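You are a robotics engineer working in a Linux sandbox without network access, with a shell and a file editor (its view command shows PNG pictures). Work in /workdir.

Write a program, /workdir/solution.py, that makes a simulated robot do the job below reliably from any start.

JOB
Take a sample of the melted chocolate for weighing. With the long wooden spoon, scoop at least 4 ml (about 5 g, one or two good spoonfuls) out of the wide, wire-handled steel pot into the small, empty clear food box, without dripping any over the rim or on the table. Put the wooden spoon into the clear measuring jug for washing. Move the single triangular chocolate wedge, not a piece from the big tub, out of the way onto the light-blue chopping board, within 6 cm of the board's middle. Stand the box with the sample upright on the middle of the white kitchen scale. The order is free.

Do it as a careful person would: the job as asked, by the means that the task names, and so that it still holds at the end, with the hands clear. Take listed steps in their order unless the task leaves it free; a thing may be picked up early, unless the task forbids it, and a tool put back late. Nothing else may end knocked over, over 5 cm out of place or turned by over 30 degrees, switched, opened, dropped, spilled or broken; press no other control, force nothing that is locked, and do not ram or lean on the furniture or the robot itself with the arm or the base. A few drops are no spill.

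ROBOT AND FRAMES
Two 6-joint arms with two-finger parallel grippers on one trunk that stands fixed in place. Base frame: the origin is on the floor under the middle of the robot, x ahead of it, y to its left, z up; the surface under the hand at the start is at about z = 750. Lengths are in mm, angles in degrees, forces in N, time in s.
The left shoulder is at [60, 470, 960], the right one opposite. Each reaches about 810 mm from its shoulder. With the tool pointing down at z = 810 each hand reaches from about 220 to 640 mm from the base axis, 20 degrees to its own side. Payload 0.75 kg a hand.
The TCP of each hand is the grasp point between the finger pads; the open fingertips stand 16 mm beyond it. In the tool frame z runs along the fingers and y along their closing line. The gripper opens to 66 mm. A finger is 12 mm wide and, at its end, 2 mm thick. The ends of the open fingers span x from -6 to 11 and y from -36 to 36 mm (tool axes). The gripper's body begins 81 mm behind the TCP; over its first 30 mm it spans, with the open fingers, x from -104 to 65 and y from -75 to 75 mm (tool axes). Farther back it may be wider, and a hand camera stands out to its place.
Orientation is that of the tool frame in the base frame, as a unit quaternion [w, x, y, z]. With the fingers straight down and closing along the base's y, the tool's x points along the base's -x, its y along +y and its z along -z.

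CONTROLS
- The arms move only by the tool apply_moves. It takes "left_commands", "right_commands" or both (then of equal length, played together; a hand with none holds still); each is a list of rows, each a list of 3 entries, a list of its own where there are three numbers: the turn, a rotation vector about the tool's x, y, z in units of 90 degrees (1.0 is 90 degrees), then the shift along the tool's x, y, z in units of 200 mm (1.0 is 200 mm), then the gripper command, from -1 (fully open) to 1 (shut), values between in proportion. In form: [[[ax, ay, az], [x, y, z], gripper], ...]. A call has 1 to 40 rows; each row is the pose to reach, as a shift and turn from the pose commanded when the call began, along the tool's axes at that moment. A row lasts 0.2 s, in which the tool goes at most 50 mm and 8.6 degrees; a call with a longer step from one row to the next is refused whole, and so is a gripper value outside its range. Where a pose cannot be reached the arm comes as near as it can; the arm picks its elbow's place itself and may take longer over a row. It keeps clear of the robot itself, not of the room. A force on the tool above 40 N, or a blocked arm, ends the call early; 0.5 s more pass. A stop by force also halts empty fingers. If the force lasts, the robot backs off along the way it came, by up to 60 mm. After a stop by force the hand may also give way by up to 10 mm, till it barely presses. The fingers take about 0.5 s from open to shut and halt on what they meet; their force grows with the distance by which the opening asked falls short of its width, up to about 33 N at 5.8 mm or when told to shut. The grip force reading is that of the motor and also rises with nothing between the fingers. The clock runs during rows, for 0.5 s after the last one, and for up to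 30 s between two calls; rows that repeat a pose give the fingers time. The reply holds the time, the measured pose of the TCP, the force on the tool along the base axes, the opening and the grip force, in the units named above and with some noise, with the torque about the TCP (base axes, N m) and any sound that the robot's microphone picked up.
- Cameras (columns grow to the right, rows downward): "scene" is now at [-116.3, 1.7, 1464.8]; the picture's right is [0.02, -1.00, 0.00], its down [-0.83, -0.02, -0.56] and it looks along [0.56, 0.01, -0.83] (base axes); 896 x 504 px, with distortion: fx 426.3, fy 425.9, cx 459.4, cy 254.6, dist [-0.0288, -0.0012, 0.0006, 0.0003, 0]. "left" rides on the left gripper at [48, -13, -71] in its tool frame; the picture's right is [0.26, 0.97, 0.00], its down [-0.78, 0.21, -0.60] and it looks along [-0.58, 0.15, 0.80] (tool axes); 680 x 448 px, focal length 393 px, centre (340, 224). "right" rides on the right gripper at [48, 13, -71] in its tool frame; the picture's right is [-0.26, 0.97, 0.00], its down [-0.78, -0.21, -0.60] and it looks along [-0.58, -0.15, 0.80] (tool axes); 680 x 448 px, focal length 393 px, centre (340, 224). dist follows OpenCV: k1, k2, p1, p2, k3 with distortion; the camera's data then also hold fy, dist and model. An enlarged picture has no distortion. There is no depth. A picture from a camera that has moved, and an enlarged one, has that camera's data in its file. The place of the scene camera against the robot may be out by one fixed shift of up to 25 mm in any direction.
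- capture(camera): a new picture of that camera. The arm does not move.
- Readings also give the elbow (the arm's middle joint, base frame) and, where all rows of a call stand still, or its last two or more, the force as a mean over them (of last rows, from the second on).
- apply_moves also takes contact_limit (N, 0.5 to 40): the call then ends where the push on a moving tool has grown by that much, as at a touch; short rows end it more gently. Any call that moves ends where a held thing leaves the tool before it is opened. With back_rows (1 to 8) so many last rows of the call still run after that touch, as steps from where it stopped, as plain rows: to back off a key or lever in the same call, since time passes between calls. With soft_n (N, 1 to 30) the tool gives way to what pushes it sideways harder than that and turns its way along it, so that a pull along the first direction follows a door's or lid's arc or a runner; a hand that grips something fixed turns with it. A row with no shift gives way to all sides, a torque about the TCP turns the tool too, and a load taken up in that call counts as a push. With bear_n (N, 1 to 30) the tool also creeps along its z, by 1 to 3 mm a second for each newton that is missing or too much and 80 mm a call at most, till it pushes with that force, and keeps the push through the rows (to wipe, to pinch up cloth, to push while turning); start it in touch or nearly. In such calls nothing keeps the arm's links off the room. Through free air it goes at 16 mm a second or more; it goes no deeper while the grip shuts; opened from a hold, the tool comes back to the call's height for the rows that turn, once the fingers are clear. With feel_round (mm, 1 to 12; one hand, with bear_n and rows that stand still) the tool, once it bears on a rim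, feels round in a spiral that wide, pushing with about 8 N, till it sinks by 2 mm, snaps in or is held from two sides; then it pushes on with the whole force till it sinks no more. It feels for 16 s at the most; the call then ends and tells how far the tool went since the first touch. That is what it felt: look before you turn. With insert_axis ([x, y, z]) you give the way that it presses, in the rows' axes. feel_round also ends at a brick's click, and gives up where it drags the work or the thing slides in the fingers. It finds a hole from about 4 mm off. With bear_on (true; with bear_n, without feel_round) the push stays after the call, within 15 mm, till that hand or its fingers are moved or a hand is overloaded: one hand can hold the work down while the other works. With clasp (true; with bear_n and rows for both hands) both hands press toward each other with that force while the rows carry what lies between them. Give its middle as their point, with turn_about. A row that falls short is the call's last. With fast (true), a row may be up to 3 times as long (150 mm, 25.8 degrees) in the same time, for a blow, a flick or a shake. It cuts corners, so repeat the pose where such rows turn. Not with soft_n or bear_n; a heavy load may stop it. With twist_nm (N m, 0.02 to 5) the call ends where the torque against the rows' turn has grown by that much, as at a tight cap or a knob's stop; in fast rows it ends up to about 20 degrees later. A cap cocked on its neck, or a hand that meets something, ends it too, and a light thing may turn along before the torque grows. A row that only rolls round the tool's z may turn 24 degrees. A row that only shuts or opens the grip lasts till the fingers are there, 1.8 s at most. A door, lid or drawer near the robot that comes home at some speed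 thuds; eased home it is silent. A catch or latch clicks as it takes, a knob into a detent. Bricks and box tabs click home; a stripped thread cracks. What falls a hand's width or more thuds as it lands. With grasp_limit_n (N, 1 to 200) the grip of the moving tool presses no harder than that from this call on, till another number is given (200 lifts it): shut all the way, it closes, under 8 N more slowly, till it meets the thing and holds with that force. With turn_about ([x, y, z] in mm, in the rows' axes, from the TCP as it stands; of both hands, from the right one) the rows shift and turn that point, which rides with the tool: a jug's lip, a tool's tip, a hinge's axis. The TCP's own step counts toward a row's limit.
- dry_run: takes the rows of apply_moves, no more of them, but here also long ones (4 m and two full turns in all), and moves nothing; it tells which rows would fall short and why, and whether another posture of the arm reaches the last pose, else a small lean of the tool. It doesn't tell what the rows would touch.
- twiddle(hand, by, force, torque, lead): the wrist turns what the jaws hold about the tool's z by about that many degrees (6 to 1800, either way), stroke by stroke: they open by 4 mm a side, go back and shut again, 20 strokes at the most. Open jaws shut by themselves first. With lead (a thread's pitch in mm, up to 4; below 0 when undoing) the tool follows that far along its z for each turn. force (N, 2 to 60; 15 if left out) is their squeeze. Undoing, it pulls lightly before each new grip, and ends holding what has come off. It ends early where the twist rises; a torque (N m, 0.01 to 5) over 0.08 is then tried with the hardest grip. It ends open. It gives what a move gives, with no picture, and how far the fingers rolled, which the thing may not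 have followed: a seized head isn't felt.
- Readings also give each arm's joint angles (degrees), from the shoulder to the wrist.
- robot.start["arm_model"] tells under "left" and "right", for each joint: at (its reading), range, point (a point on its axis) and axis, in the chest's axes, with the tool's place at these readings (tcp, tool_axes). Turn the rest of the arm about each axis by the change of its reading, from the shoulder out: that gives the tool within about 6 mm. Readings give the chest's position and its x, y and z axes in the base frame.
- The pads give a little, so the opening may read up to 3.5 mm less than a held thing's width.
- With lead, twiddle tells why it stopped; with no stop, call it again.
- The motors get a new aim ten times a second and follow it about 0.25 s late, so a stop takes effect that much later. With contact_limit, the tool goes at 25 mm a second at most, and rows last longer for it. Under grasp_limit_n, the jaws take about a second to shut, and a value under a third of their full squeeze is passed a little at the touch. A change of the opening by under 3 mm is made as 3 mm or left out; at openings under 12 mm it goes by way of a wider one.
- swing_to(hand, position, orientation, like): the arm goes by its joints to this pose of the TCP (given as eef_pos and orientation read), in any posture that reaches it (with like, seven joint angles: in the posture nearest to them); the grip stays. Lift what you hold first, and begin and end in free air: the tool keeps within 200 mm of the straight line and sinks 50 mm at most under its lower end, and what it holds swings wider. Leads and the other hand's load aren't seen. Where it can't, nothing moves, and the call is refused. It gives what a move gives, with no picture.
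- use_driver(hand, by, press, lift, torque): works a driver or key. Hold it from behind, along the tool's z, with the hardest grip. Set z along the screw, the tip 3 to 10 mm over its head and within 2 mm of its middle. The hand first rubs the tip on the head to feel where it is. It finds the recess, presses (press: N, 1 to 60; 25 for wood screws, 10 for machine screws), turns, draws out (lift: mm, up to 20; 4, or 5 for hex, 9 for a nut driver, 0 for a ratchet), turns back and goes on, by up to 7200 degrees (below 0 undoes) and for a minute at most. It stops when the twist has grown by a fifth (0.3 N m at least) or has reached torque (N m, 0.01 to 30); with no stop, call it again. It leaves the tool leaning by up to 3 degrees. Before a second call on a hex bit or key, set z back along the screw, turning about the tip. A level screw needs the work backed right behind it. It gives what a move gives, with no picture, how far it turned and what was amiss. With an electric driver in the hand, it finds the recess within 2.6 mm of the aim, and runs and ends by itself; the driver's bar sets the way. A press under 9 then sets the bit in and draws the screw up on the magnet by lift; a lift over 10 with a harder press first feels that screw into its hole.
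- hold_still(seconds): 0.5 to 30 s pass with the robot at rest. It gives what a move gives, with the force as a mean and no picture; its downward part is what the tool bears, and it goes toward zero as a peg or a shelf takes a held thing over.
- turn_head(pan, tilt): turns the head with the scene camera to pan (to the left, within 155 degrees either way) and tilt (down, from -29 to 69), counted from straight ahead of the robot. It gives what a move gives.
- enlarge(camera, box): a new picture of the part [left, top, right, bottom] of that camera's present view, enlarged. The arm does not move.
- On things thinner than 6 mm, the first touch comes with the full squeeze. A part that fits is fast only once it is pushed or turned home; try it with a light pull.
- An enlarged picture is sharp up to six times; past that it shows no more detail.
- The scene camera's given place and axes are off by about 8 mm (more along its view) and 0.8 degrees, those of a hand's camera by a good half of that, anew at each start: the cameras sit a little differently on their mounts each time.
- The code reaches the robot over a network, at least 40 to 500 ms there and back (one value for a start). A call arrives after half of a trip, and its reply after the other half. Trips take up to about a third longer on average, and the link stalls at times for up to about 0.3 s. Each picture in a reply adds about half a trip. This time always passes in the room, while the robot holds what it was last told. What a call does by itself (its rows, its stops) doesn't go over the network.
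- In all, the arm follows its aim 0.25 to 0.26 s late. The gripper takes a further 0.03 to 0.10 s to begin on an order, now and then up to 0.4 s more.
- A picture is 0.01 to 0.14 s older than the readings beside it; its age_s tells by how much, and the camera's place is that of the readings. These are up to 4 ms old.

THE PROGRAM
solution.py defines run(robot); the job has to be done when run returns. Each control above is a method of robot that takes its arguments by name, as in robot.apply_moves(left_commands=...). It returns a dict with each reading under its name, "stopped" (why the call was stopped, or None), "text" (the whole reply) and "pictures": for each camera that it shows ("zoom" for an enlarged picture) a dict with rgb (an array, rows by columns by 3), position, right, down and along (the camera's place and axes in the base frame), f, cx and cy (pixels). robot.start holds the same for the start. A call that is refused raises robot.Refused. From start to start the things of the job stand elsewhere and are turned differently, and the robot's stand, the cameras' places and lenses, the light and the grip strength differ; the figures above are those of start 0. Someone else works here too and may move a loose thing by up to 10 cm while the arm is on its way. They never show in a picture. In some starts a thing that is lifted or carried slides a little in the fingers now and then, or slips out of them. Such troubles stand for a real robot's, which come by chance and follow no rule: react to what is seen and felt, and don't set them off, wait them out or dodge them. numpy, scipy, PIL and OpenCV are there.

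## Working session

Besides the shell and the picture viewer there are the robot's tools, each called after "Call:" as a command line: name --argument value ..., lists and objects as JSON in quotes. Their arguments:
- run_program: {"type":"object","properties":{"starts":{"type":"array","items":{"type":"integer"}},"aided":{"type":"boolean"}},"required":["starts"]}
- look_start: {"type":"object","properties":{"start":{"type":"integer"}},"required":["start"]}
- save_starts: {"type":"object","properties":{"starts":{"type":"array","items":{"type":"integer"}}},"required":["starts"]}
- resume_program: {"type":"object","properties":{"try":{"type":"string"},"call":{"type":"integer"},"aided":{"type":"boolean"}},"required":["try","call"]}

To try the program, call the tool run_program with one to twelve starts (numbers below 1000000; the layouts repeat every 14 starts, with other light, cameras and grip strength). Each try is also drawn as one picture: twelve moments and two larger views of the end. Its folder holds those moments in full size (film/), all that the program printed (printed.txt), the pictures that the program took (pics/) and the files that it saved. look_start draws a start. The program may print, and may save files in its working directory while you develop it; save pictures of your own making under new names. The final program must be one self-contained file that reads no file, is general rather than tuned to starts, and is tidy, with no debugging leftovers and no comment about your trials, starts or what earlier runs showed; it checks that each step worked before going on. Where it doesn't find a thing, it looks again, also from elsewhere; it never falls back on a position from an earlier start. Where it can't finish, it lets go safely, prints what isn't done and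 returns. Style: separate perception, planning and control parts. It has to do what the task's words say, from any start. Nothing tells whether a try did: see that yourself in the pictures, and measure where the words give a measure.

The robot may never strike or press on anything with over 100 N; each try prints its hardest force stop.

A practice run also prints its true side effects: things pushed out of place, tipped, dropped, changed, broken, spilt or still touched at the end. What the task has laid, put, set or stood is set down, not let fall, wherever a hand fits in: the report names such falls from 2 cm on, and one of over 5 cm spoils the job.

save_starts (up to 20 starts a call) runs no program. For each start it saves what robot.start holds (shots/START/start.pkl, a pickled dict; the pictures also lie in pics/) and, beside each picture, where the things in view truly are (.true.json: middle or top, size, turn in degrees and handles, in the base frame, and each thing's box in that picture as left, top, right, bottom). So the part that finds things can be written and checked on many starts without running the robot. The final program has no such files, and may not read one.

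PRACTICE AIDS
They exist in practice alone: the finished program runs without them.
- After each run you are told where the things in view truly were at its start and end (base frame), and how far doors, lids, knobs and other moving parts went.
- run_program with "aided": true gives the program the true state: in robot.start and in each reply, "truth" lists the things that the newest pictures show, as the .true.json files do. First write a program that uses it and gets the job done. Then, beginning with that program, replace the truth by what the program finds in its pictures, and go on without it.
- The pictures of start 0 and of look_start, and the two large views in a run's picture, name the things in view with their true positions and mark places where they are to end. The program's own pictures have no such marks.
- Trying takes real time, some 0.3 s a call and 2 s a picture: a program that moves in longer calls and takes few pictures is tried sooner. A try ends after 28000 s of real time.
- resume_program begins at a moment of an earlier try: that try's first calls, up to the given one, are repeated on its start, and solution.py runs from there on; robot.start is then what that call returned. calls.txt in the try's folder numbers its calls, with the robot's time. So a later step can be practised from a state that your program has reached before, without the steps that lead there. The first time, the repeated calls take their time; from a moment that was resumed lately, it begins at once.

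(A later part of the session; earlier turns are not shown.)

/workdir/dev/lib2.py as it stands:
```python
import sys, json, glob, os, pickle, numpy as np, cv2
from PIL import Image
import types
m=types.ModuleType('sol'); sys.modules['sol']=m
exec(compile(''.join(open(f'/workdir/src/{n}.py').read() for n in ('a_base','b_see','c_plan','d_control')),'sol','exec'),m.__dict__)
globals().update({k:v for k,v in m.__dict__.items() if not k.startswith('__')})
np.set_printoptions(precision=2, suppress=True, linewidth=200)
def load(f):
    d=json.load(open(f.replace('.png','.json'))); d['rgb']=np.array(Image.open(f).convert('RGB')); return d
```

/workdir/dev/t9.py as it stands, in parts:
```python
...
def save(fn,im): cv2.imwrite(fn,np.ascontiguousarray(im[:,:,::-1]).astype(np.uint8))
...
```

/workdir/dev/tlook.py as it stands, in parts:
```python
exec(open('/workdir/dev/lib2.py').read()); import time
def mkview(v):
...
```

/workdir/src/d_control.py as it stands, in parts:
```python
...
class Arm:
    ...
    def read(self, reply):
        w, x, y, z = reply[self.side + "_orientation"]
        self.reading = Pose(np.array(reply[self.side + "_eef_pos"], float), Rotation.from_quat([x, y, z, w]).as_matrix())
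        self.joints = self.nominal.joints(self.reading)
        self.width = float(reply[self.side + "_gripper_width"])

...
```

View /tmp/m.png

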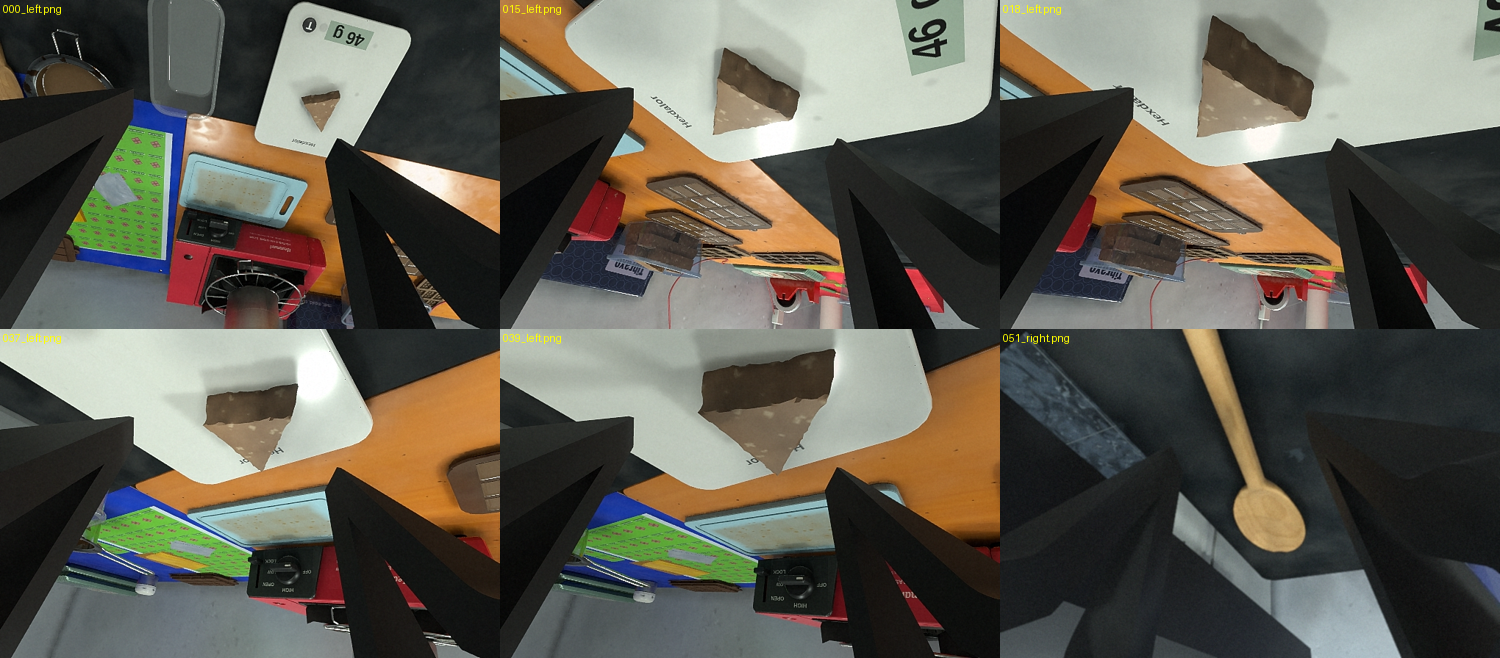

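```bash
cd /workdir && ls shots | tr '\n' ' '; cat > /tmp/t.py <<'EOF'
exec(open('/workdir/dev/lib2.py').read())
fs=sorted(glob.glob('/workdir/runs/027_*/pics/000_left.png')+glob.glob('/workdir/runs/012_*/pics/000_left.png'))[:16]
ims=[]
for f in fs:
    d=load(f); im=np.clip(255*(d['rgb']/255.)**0.55,0,255).astype(np.uint8)
    a=im[85:165,140:220].copy(); b=im[150:230,420:500].copy()
    o=cv2.resize(np.hstack([a,b]),None,fx=2.3,fy=2.3,interpolation=cv2.INTER_CUBIC); cv2.putText(o,f.split('/')[3],(3,14),0,0.5,(255,255,0),1)
    for x in (92,276): cv2.drawMarker(o,(x,92),(0,255,0),cv2.MARKER_CROSS,12,1)
    ims.append(o)
Image.fromarray(np.vstack([np.hstack(ims[i:i+4]) for i in range(0,len(ims),4)])).save('/tmp/m.png')
EOF
python3 /tmp/t.py
```

```text
0 1 10 11 12 13 14 15 16 17 18 19 2 3 4 5 6 7 8 9 
```

View /tmp/m.png

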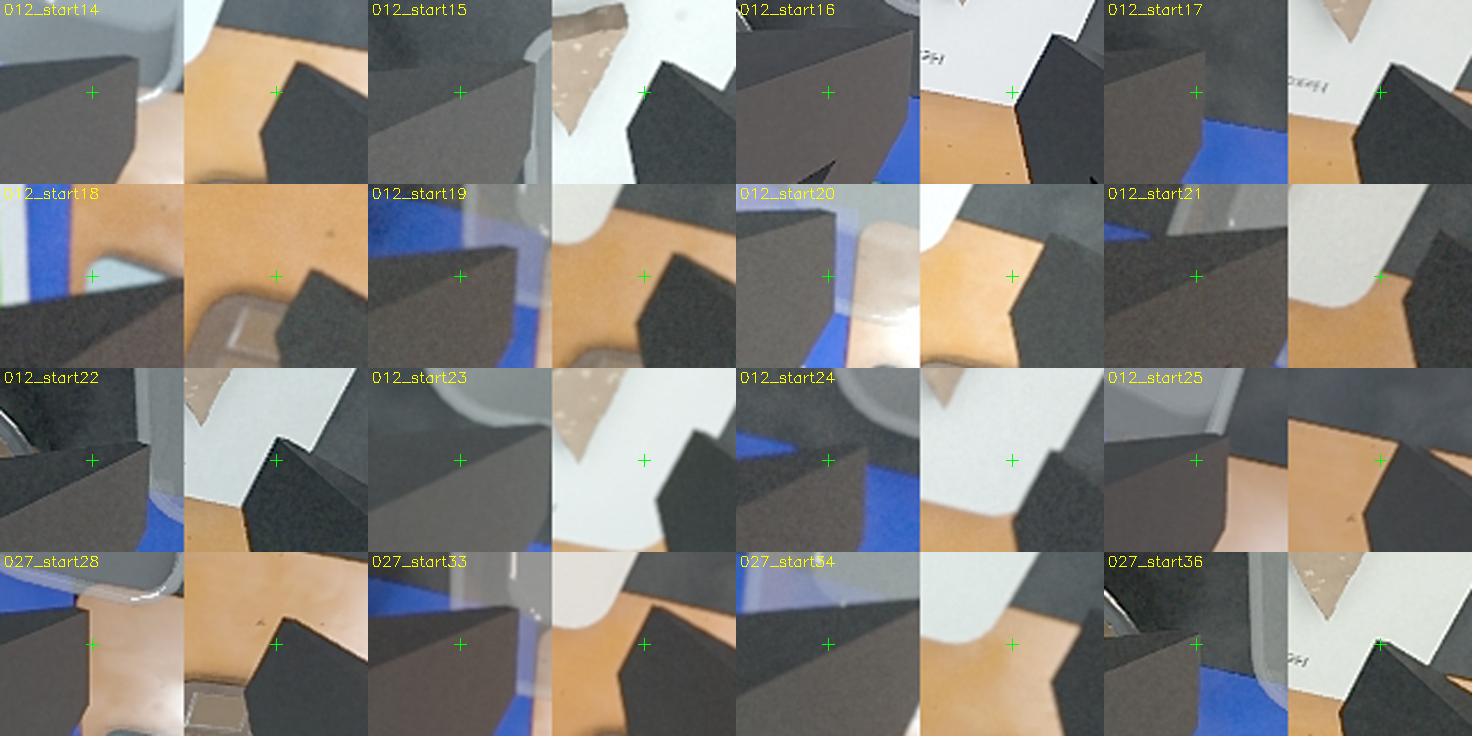

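```bash
cd /workdir; ls; wc -l src/*.py; cat build.sh; cat src/a_base.py
```

```text
__pycache__
build.sh
data
dev
pics
runs
shots
solution.py
src
start0
  114 src/a_base.py
  447 src/b_see.py
  355 src/c_plan.py
  272 src/d_control.py
  489 src/e_job.py
 1677 total
#!/bin/bash
cd /workdir; cat src/a_base.py src/b_see.py src/c_plan.py src/d_control.py src/e_job.py > solution.py
for h in "$@"; do cat dev/$h.py >> solution.py; done
python3 -m py_compile solution.py
"""Takes a sample of melted chocolate for weighing.

Parts: geometry, perception, planning, control, the job. Lengths are in mm, angles in degrees.
"""
from dataclasses import dataclass

import cv2
import numpy as np
from scipy.spatial.transform import Rotation

# ----------------------------------------------------------------------------------------------
# Geometry
# ----------------------------------------------------------------------------------------------

TABLE = 750.0
UP = np.array([0.0, 0.0, 1.0])
FINGERS_DOWN = np.diag([-1.0, 1.0, -1.0])


class Trouble(Exception):
    """A step did not work."""


def turn(axis, angle):
    """Rotation matrices about the axis 0, 1 or 2, for one angle or an array of them."""
    angle = np.radians(np.asarray(angle, float))
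    i, j = (axis + 1) % 3, (axis + 2) % 3
    out = np.zeros(angle.shape + (3, 3))
    out[..., axis, axis] = 1
    out[..., i, i] = out[..., j, j] = np.cos(angle)
    out[..., j, i] = np.sin(angle)
    out[..., i, j] = -np.sin(angle)
    return out


def attitude(yaw, pitch=0.0, roll=0.0):
    """Axes turned by yaw about z, then nose down by pitch, then by roll about the nose."""
    return turn(2, yaw) @ turn(1, pitch) @ turn(0, roll)


def from_rotvec(vector):
    return Rotation.from_rotvec(vector, degrees=True).as_matrix()


def to_rotvec(axes):
    return Rotation.from_matrix(axes).as_rotvec(degrees=True)


def wrap(angle):
    return (angle + 180.0) % 360.0 - 180.0


def heading(vector):
    return float(np.degrees(np.arctan2(vector[1], vector[0])))


def unit(vectors):
    return vectors / (np.linalg.norm(vectors, axis=-1, keepdims=True) + 1e-9)


@dataclass(frozen=True, eq=False)
class Pose:
    """A frame: its origin and, as columns, its axes. Both may be stacks of many."""
    at: np.ndarray
    axes: np.ndarray

    def __matmul__(self, inner):
        return Pose(self.at + (self.axes @ inner.at[..., None])[..., 0], self.axes @ inner.axes)

    def inverse(self):
        back = np.swapaxes(self.axes, -1, -2)
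        return Pose(-(back @ self.at[..., None])[..., 0], back)

    def place(self, points):
        """Points of this frame (N by 3) in the outer frame."""
        return np.asarray(points, float) @ np.swapaxes(self.axes, -1, -2) + self.at[..., None, :]

    def point(self, x, y, z):
        return self.at + self.axes @ np.array([x, y, z], float)

    def moved(self, shift):
        return Pose(self.at + shift, self.axes)

    def toward(self, other, part):
        spin = from_rotvec(part * to_rotvec(self.axes.T @ other.axes))
        return Pose(self.at + part * (other.at - self.at), self.axes @ spin)

    def gap(self, other):
        """Distance and angle to the other pose."""
        return (float(np.linalg.norm(other.at - self.at)),
                float(np.linalg.norm(to_rotvec(self.axes.T @ other.axes))))

    def miss(self, other):
        """The shift and the turn from this pose to the other, along this one's axes."""
        step = self.inverse() @ other
        return np.r_[step.at, to_rotvec(step.axes)]

    @property
    def yaw(self):
        return heading(self.axes[:, 0])

    @property
    def pitch(self):
        return float(-np.degrees(np.arcsin(self.axes[2, 0])))


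LEVEL = Pose(np.zeros(3), np.eye(3))


def standing(x, y, yaw, z=TABLE):
    """The pose of a thing that stands level."""
    return Pose(np.stack(np.broadcast_arrays(x, y, z), -1).astype(float), turn(2, yaw))
```

```bash
cd /workdir; cat src/b_see.py
```

```text
# ----------------------------------------------------------------------------------------------
# Perception: the things' outlines are fitted to the edges in the pictures
# ----------------------------------------------------------------------------------------------

def pieces_of(line):
    """The pieces (N, 2, 3) between the points of a line."""
    return np.stack([line[:-1], line[1:]], 1)


def strokes(corners, z, closed=True, step=4.0):
    """Short pieces along a polygon at the height z."""
    corners = np.asarray(corners, float)
    if closed:
        corners = np.vstack([corners, corners[:1]])
    run = np.r_[0, np.cumsum(np.linalg.norm(np.diff(corners, axis=0), axis=1))]
    marks = np.linspace(0, run[-1], max(2, int(run[-1] / step) + 1))
    return pieces_of(np.stack([np.interp(marks, run, corners[:, 0]), np.interp(marks, run, corners[:, 1]),
                               np.full(len(marks), float(z))], 1))


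def arc(radius, first=0.0, last=360.0, centre=(0.0, 0.0)):
    angles = np.radians(np.linspace(first, last, 2 + int(abs(last - first) / 6)))
    return np.stack([np.cos(angles), np.sin(angles)], 1) * radius + centre


def rounded(length, width, radius, centre=(0.0, 0.0)):
    inner = np.array([length, width]) / 2 - radius
    signs = ((1, 1), (-1, 1), (-1, -1), (1, -1))
    return np.vstack([arc(radius, 90 * k, 90 * k + 90, inner * sign + centre) for k, sign in enumerate(signs)])


def mirrored(corners, z, step=4.0):
    """An open line and its mirror image across the x axis."""
    corners = np.asarray(corners, float)
    return np.vstack([strokes(corners, z, False, step), strokes(corners * [1, -1], z, False, step)])


@dataclass(frozen=True, eq=False)
class Shape:
    """A thing in its own frame, whose origin lies on what the thing stands on.

    edges are what a camera sees of it. solids are the upright rounded blocks that enclose it:
    middle x, length, width, corner radius, height. period is the turn after which it looks the same.
    """
    name: str
    period: float
    least_score: float
    solids: tuple
    edges: np.ndarray

    @property
    def radius(self):
        return float(np.linalg.norm(self.edges[..., :2], axis=-1).max())


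STRAY = 115.0  # how far a thing is first looked for around its last place
SCALE_TOP, BOARD_TOP, WEDGE_TOP, BOX_RIM, POT_RIM, JUG_RIM = 18.0, 8.0, 23.0, 60.0, 57.0, 144.0
WEDGE_CORNERS = np.array([[33.0, 12.7], [-27.0, 16.7], [-6.0, -29.4]])
SPOON_TIP, SPOON_AXIS, SPOON_LIP, SPOON_BELLY = 149.5, 6.0, 10.5, 9.5
SPOON_BOWL, SPOON_BOWL_HALF = 107.0, np.array([42.4, 24.0])

SCALE = Shape("kitchen scale", 360, 0.8, ((0, 220, 170, 19, 21),), np.vstack([
    strokes(rounded(221, 170, 19), SCALE_TOP - 1),
    strokes(rounded(25, 61, 1, (-85.5, 0.5)), SCALE_TOP),
    strokes(arc(9.5, centre=(-86, -54.5)), SCALE_TOP + 2)]))
BOARD = Shape("chopping board", 360, 0.75, ((0, 146, 260, 14, 8),), np.vstack([
    strokes(rounded(146, 236, 14, (1, 12)), BOARD_TOP),
    strokes(rounded(126, 191, 12, (2, -1)), BOARD_TOP),
    strokes(rounded(60, 14, 6.9, (2, 110.5)), BOARD_TOP)]))
BOX = Shape("food box", 180, 0.62, ((0, 162, 90, 25, 61),), np.vstack([
    strokes(rounded(162, 90, 25), BOX_RIM),
    strokes(rounded(153, 81, 21), BOX_RIM),
    strokes(rounded(143, 72, 20), 1)]))
POT = Shape("melting pot", 360, 0.55,
            ((0, 140, 140, 70, 58), (118, 110, 38, 12, 69), (-80, 34, 34, 3, 60)), np.vstack([
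    mirrored(np.vstack([arc(65.5, 0, 72), [[0, 71]], arc(65.5, 108, 180)]), POT_RIM),
    strokes(arc(53.5), POT_RIM - 3),
    mirrored([[68, 18.5], [130, 14], [160, 13.5], [168, 7], [169, 0]], 63),
    mirrored([[68, 15], [130, 10.5], [158, 10]], 63),
    mirrored([[-68, 16], [-92, 16]], POT_RIM)]))
JUG = Shape("measuring jug", 360, 0.55,
            ((0, 122, 122, 61, 145), (70, 64, 28, 8, 145), (-55, 34, 30, 14, 145)), np.vstack([
    mirrored(np.vstack([arc(59.5, 0, 140), [[-69, 7], [-71, 0]]]), JUG_RIM),
    mirrored([[55, 11], [82, 11]], JUG_RIM - 5),
    strokes(arc(49.5), 2)]))
SPOON = Shape("wooden spoon", 360, 0.9, ((0, 299, 14, 7, 13), (107, 85, 48, 24, 16)), np.vstack([
    strokes(arc(SPOON_BOWL_HALF, -160, 160, (SPOON_BOWL, 0)), SPOON_LIP, False),
    mirrored([[60, 5.4], [-146, 6.3], [-SPOON_TIP, 0]], SPOON_AXIS)]))
WEDGE = Shape("chocolate wedge", 360, 0.85, ((0, 66, 66, 33, 23),), strokes(WEDGE_CORNERS, WEDGE_TOP, step=2))
TINTS = {WEDGE: (WEDGE.edges[:, 0] * [0.6, 0.6, 1], 0.12, 0.76),
         SPOON: (np.array([(x, 0, 10) for x in range(-140, 140, 10)]), 0.3, 1.02)}


def edge_field(rgb, noise=2.5):
    """Each pixel's edge as (cos, sin) of twice its direction, scaled by its local contrast."""
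    smooth = cv2.GaussianBlur(rgb, (0, 0), 1.0)
    gx = cv2.Sobel(smooth, cv2.CV_32F, 1, 0, scale=1 / 8)
    gy = cv2.Sobel(smooth, cv2.CV_32F, 0, 1, scale=1 / 8)
    xx, yy, xy = (gx * gx).sum(2), (gy * gy).sum(2), (gx * gy).sum(2)
    around = cv2.GaussianBlur(xx + yy, (0, 0), 2.5)
    return np.dstack([yy - xx, -2 * xy]) / (0.5 * (xx + yy + around) + noise ** 2)[..., None]


def doubled(vectors):
    x, y = vectors[..., 0], vectors[..., 1]
    return np.stack([x * x - y * y, 2 * x * y], -1) / (x * x + y * y + 1e-9)[..., None]


def sample(image, pixels):
    flat = pixels.reshape(-1, pixels.shape[-2], 2).astype(np.float32)
    return cv2.remap(image, flat, None, cv2.INTER_LINEAR).reshape(pixels.shape[:-1] + image.shape[2:])


class View:
    """A picture and its camera, whose frame has x to the picture's right and z along the view.

    fix is the motion from where the camera is said to be to where it is.
    """

    def __init__(self, picture, fix=LEVEL):
        self.rgb = np.ascontiguousarray(np.asarray(picture["rgb"], np.float32)[..., :3])
        self.camera = fix @ Pose(np.array(picture["position"], float),
                                 np.array([picture["right"], picture["down"], picture["along"]], float).T)
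        self.focal = np.array([picture["f"], picture.get("fy", picture["f"])], float)
        self.centre = np.array([picture["cx"], picture["cy"]], float)
        self.radial = np.array(picture.get("dist", (0.0, 0.0))[:2], float)
        self.clear = np.ones(self.rgb.shape[:2], np.float32)
        self.fields = {}

    def project(self, points):
        local = (points - self.camera.at) @ self.camera.axes
        flat = local[..., :2] / np.maximum(local[..., 2:], 1.0)
        if self.radial.any():
            square = np.minimum((flat ** 2).sum(-1, keepdims=True), 3.0)
            flat = flat * (1 + self.radial[0] * square + self.radial[1] * square ** 2)
        return self.centre + self.focal * flat

    def pixel_size(self, point):
        return float(np.linalg.norm(point - self.camera.at) / self.focal[0])

    def hide(self, balls, margin):
        """Marks what lies behind the balls (x, y, z, radius) as not to be seen."""
        for ball in balls:
            if (ball[:3] - self.camera.at) @ self.camera.axes[:, 2] > ball[3] + margin:
                u, v = np.clip(self.project(ball[:3]), -9999, 9999).astype(int)
                cv2.circle(self.clear, (int(u), int(v)), int((ball[3] + margin) / self.pixel_size(ball[:3])), 0, -1)
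        self.fields = {}

    def shows(self, pieces):
        return sample(self.clear, self.project(pieces.mean(-2))) > 0.5

    def field(self, blur):
        """The edge field, blurred by about that many pixels."""
        level = 0 if blur < 0.7 else 1 + int(np.round(2 * np.log2(max(blur, 1.0))))
        if level not in self.fields:
            if level == 0:
                self.fields[0] = edge_field(self.rgb) * self.clear[..., None]
            else:
                sigma = 2 ** ((level - 1) / 2)
                self.fields[level] = cv2.GaussianBlur(self.field(0), (0, 0), sigma) * np.hypot(1, sigma / 1.6)
        return self.fields[level]

    def support(self, pieces, blur=0.0):
        """How well the picture's edges follow each of the pieces (..., N, 2, 3)."""
        ends = self.project(pieces.reshape(-1, 3)).reshape(pieces.shape[:-1] + (2,))
        first, last = ends[..., 0, :], ends[..., 1, :]
        return (sample(self.field(blur), (first + last) / 2) * doubled(last - first)).sum(-1)

    def from_above(self, centre, reach, z, step):
        """The plane at the height z around the centre, and where it is seen. Columns go with x, rows with y."""
        x, y = np.meshgrid(*(c + np.arange(-r, r + step / 2, step) for c, r in zip(centre, reach)))
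        pixels = self.project(np.dstack([x, y, np.full(x.shape, z)])).astype(np.float32)
        plan = cv2.remap(self.rgb, pixels, None, cv2.INTER_LINEAR, borderMode=cv2.BORDER_REPLICATE)
        return plan, sample(self.clear, pixels)


def placed(edges, pose):
    points = pose.place(edges.reshape(-1, 3))
    return points.reshape(points.shape[:-2] + edges.shape)


def all_edges(things):
    return np.vstack([placed(thing.edges, pose) for thing, pose in things.items()])


def climb(merit, first, spread, rounds=10, count=120):
    """Cross-entropy search; merit(candidates, narrowing) rates a batch of parameter vectors."""
    rng = np.random.default_rng(0)
    mean, cover = np.array(first, float), np.diag(np.square(spread, dtype=float))
    for k in range(rounds):
        draws = rng.multivariate_normal(np.zeros(len(mean)), cover, count // 2, method="cholesky")
        batch = mean + np.vstack([draws, -draws])
        best = batch[np.argsort(merit(batch, 0.72 ** k))[-count // 6:]]
        cover = 0.7 * np.cov(best.T) + 0.3 * cover
        mean = best.mean(0)
    return mean


def best_fit(merit, spread, draws=3000, starts=4):
    """The best parameters around zero, from the likeliest of many draws. Returns them and their merit."""
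    spread = np.asarray(spread, float)

    def weighed(batch, narrowing):
        return merit(batch, narrowing) - 0.006 * np.square(batch / spread).sum(1)

    batch = np.random.default_rng(0).normal(size=(draws, len(spread))) * spread
    rating = np.concatenate([weighed(part, 1.5) for part in np.array_split(batch, 1 + draws // 500)])
    fits = np.array([climb(weighed, first, 0.4 * spread, 12, 100) for first in batch[np.argsort(rating)[-starts:]]])
    best = fits[np.argmax(weighed(fits, 0.0))]
    return best, float(merit(best[None], 0.0)[0])


def candidates(view, thing, centre, reach, floor, count=6, cell=3.0):
    """The likeliest places (x, y, yaw) of a thing's middle within the reach around the centre."""
    half = int(thing.radius / cell) + 2
    cells = np.ceil(np.asarray(reach) / cell).astype(int) + half
    middles, runs = thing.edges.mean(1), thing.edges[:, 1] - thing.edges[:, 0]
    levels = np.round(middles[:, 2] / 6)
    layers = []
    for level in np.unique(levels):
        own = levels == level
        plan, seen = view.from_above(centre, cells * cell, floor + middles[own, 2].mean(), cell / 3)
        field = edge_field(plan) * seen[..., None]
        layers.append((own, cv2.split(cv2.GaussianBlur(field, (0, 0), 2.0)[::3, ::3].astype(np.float32))))
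    best = best_yaw = None
    for yaw in np.arange(0, thing.period, min(8.0, np.degrees(1.5 * cell / thing.radius))):
        spin = turn(2, yaw).T
        spots = np.round((middles @ spin)[:, :2] / cell).astype(int) + half
        weights = doubled(runs @ spin)
        total = 0
        for own, channels in layers:
            for k, channel in enumerate(channels):
                kernel = np.zeros((2 * half + 1,) * 2, np.float32)
                np.add.at(kernel, (spots[own, 1], spots[own, 0]), weights[own, k])
                total = total + cv2.matchTemplate(channel, kernel, cv2.TM_CCORR)
        if best is None:
            best, best_yaw = total, np.zeros(total.shape)
        best_yaw[total > best] = yaw
        best = np.maximum(best, total)
    rows, columns = np.nonzero(best == cv2.dilate(best, np.ones((7, 7), np.uint8)))
    order = np.argsort(-best[rows, columns])[:count]
    corner = np.asarray(centre[:2]) - (cells - half) * cell
    return [(corner[0] + cell * c, corner[1] + cell * r, best_yaw[r, c])
            for r, c in zip(rows[order], columns[order])]


@dataclass(frozen=True, eq=False)
class Sighting:
    """A pose, how well the picture bears it out, and how much of the thing is in sight there."""
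    pose: Pose
    score: float
    seen: float


def sighting_of(view, edges, pose, least_seen=0.5):
    pieces = placed(edges, pose)
    seen = float(view.shows(pieces).mean())
    return Sighting(pose, float(view.support(pieces, 0.6 / view.pixel_size(pose.at)).mean() / max(seen, least_seen)), seen)


def settle_outline(view, thing, guess, floor, slack=0.0):
    """Fits a thing near the guess (x, y, yaw). With slack, it may lie that much nearer or farther."""
    start = np.array([guess[0], guess[1], floor])
    blur = 2.0 / view.pixel_size(start)
    nearer = (view.camera.at - start) / (view.camera.at[2] - floor)

    def poses(batch):
        return standing(batch[..., 0], batch[..., 1], batch[..., 2], floor).moved(slack * batch[..., 3:] * nearer)

    def merit(batch, narrowing):
        return view.support(placed(thing.edges, poses(batch)), blur * narrowing).mean(-1)

    best = climb(merit, (*guess, 0.0), [3, 3, np.degrees(3 / thing.radius), 1], 11 if slack else 7, 60)
    return sighting_of(view, thing.edges, poses(best))


def floor_under(point, things):
    """The height of what lies under a point: the scale, the board or the table."""
    for support, top in ((SCALE, SCALE_TOP), (BOARD, BOARD_TOP)):
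        if support in things:
            local = things[support].inverse().point(point[0], point[1], TABLE)
            if np.all(np.abs(local[:2]) < np.array(support.solids[0][1:3]) / 2):
                return TABLE + top
    return TABLE


def has_its_colour(view, thing, pose):
    """Whether a thing whose outline is easily mistaken is also as brown as it should be."""
    if thing not in TINTS:
        return True
    points, least, most = TINTS[thing]
    red, _, blue = sample(view.rgb, view.project(pose.place(points))).T + 1
    return least < np.median(np.log(red / blue)) < most


def search(view, thing, centre, reach, things, slack=0.0):
    """The best sighting of a thing within the reach around the centre; a small one may stand on one of the things."""
    supports, rough = (things, TABLE + SCALE_TOP / 2) if thing in (WEDGE, BOX) else ({}, TABLE)
    fits = []
    for x, y, yaw in candidates(view, thing, centre[:2], reach, rough):
        floor = floor_under((x, y), supports)
        x, y = (x, y) + (view.camera.at[:2] - (x, y)) * (floor - rough) / (view.camera.at[2] - rough)
        fit = settle_outline(view, thing, (x, y, yaw), floor, slack)
        if has_its_colour(view, thing, fit.pose):
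            fits.append(fit)
    return max(fits, key=lambda fit: fit.score, default=Sighting(LEVEL, 0.0, 0.0))


def track(view, thing, things, within):
    """The pose of one of the things: as it was unless it is seen elsewhere, None if it is gone."""
    pose = things[thing]
    old = sighting_of(view, thing.edges, pose, 0.05)
    if old.seen > 0.6 and old.score > 1.25 * thing.least_score:
        return pose
    new = search(view, thing, pose.at, (STRAY, STRAY), things)
    if new.score >= thing.least_score and new.score > old.score + 0.15 and (old.seen > 0.2 or new.seen > 0.8):
        turned = abs(wrap((new.pose.yaw - pose.yaw) * 360 / thing.period)) * thing.period / 360
        return new.pose if new.pose.gap(pose)[0] > within or turned > 10 + within else pose
    return None if old.seen > 0.3 and old.score < 0.55 * thing.least_score else pose


def swivel(pivot, batch):
    """Motions from rows of a shift and a turn about the pivot."""
    spin = from_rotvec(batch[..., 3:])
    return Pose(pivot + batch[..., :3] - spin @ pivot, spin)


def camera_error(view, pivot, pieces, spread, blur):
    """The motion that brings a camera to where it truly is, from known edges in its picture, and a score."""
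    pieces = pieces[view.shows(pieces)]
    if len(pieces) < 20:
        return LEVEL, 0.0
    pieces = pieces[::1 + len(pieces) // 260]

    def merit(batch, narrowing):
        return view.support(placed(pieces, swivel(pivot, batch).inverse()), blur * max(narrowing, 0.16)).mean(-1)

    best, score = best_fit(merit, spread)
    return swivel(pivot, best), score


def spoon_outline(eye):
    """The edges of the spoon in its own frame, as they show to an eye at that place of the frame."""
    half, middle = np.r_[SPOON_BOWL_HALF, SPOON_BELLY], np.array([SPOON_BOWL, 0, SPOON_LIP])
    sight = unit((eye - middle) / half)
    level = unit(np.cross(sight, UP))
    belly = pieces_of(arc(1.0, 0, 180) @ [level, np.cross(sight, level)])
    belly = belly[(belly[:, 0, 2] < -0.3) & (belly[:, 0, 0] > -0.85)]
    bowl = np.vstack([pieces_of(arc(1.0, -160, 160) @ np.eye(3)[:2]), belly])
    bowl[..., 2] += 0.09 * bowl[..., 0] - 0.18 * bowl[..., 0] ** 2
    flat = np.vstack([mirrored([[58, 5.6], [-144, 6.1]], 0, 6), strokes(arc(6.1, 110, 250, (-144.3, 0)), 0, False, 0.9)])
    across = unit(np.cross([1, 0, 0], eye - SPOON_AXIS * UP))
    return np.vstack([bowl * half + middle, flat[..., :2] @ [[1, 0, 0], across] + SPOON_AXIS * UP])


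def fit_spoon(views, near, pivot, spread, blur, draws):
    """The pose of the spoon that the views bear out best, moved from a near one along the pivot's axes."""
    outlines = [spoon_outline(near.inverse().point(*view.camera.at)) for view in views]
    inner = pivot.inverse() @ near

    def poses(batch):
        return pivot @ Pose(batch[..., :3], from_rotvec(batch[..., 3:])) @ inner

    def merit(batch, narrowing):
        spoons = poses(batch)
        return sum(view.support(placed(edges, spoons), max(blur * narrowing, 0.6) / view.pixel_size(pivot.at)).mean(-1)
                   for view, edges in zip(views, outlines))

    return poses(best_fit(merit, spread, draws, 1 + draws // 1000)[0])


def held_spoon(views, expected, tool, spreads):
    """The spoon as each view shows it. The spreads, tried in turn, tell how far it may have slid and turned in the fingers."""
    along = expected.axes[:, 0]
    normal = unit(np.cross(along, tool.axes[:, 1]))
    grip = expected.point((tool.point(0, 0, 12) - expected.at) @ along, 0, SPOON_AXIS)
    pivot = Pose(grip, np.stack([along, np.cross(normal, along), normal], 1))

    def sighting(view, rough):
        pose = fit_spoon([view], rough, Pose(grip, rough.axes), (3, 3, 3, 4, 1.5, 1.5), 2.0, 2000)
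        return sighting_of(view, spoon_outline(pose.inverse().point(*view.camera.at)), pose, 0.25)

    fits = []
    for spread in spreads:
        rough = fit_spoon(views, expected, pivot, spread, 4.0, int(300 * spread[4]) + 1500)
        fits.append([sighting(view, rough) for view in views])
        if min(fit.score for fit in fits[-1]) > 1.0:
            break
    return max(fits, key=lambda sightings: sum(fit.score for fit in sightings))


def spoon_gauges(view, spoon):
    """What a picture tells of the spoon's pose: functions of a pose that are zero for the true one, with their noise."""
    def gauge(spots, signs, lengthwise, noise):
        ray = unit(spoon.point(*spots[0]) - view.camera.at)
        across = unit(np.cross(ray, spoon.axes[:, 0]))
        way = np.cross(across, ray) if lengthwise else across
        return lambda pose: signs @ (pose.place(spots) - spoon.place(spots)) @ way, noise

    bowl, butt = [(SPOON_BOWL - 12, 0, SPOON_LIP - 2)], [(-SPOON_TIP, 0, SPOON_AXIS)]
    sides = [(SPOON_BOWL, side * SPOON_BOWL_HALF[1], SPOON_LIP) for side in (-1, 1)]
    shown = view.shows(spoon.place([bowl[0], butt[0]])[:, None])
    return [gauge(bowl, [1], False, 0.8 if shown[0] else 3), gauge(bowl, [1], True, 1.2 if shown[0] else 8),
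            gauge(butt, [1], False, 1.8), gauge(butt, [1], True, 2.5 if shown[1] else 30),
            gauge(sides, [1, -1], False, 1.3 if shown[0] else 30)]


def leaning_spoon_score(view, jug, bearing):
    """How clearly the spoon's handle rises from the jug's floor over its rim, near the bearing."""
    def merit(batch, narrowing):
        around = turn(2, bearing + batch[:, 0])
        tip = jug.at + (around @ (np.tanh(batch[:, 1:4]) * [20, 25, 2] + [-22, 0, 6])[..., None])[..., 0]
        axis = unit(jug.at + around[..., 0] * (52 + batch[:, 4:]) + JUG_RIM * UP - tip)
        line = tip[:, None] + np.arange(130, 2 * SPOON_TIP - 5, 6)[:, None] * axis[:, None]
        across = SPOON_AXIS * unit(np.cross(axis, view.camera.at - tip))[:, None]
        pieces = np.concatenate([np.stack([side[:, :-1], side[:, 1:]], 2) for side in (line - across, line + across)], 1)
        return view.support(pieces, 4.0 * max(narrowing, 0.15) / view.pixel_size(jug.at)).mean(-1)

    return best_fit(merit, (60, 1, 1, 1, 4))[1]


def puddle_area(view, box):
    """The area in square mm of the largest patch on the box's floor that is darker and browner than the rest."""
    x, y = np.meshgrid(np.arange(-70, 70.5), np.arange(-36, 36.5))
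    pixels = view.project(box.place(np.dstack([x, y, np.full(x.shape, 3.0)])))
    red, green, blue = np.moveaxis(sample(cv2.GaussianBlur(view.rgb, (0, 0), 1.0), pixels) + 1, -1, 0)
    brown = np.log(red / blue)
    wet = (green < 0.9 * np.percentile(green, 60)) & (brown > np.percentile(brown, 30) + 0.17)
    wet = (wet & (sample(view.clear, pixels) > 0.5)).astype(np.uint8)
    for operation, size in ((cv2.MORPH_OPEN, 5), (cv2.MORPH_CLOSE, 11)):
        wet = cv2.morphologyEx(wet, operation, cv2.getStructuringElement(cv2.MORPH_ELLIPSE, (size, size)))
    outlines, _ = cv2.findContours(wet, cv2.RETR_EXTERNAL, cv2.CHAIN_APPROX_SIMPLE)
    return max((cv2.contourArea(outline) for outline in outlines), default=0.0)


def spoonful_area(view, spoon):
    """The area in square mm of the spoon's bowl that is much less ruddy than the bare wood of its neck."""
    def ruddiness(x, y):
        red, _, blue = sample(view.rgb, view.project(spoon.place(np.stack([x, y, np.full(x.shape, 8.0)], -1)))).T
        return red - blue

    x, y = np.mgrid[55:SPOON_TIP, -24:25].reshape(2, -1)
    bowl = np.hypot((x - SPOON_BOWL) / SPOON_BOWL_HALF[0], y / SPOON_BOWL_HALF[1]) < 0.9
    neck = (x < 75) & (np.abs(y) < 4)
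    return int((ruddiness(x[bowl], y[bowl]) < 0.62 * np.median(ruddiness(x[neck], y[neck]))).sum())
```

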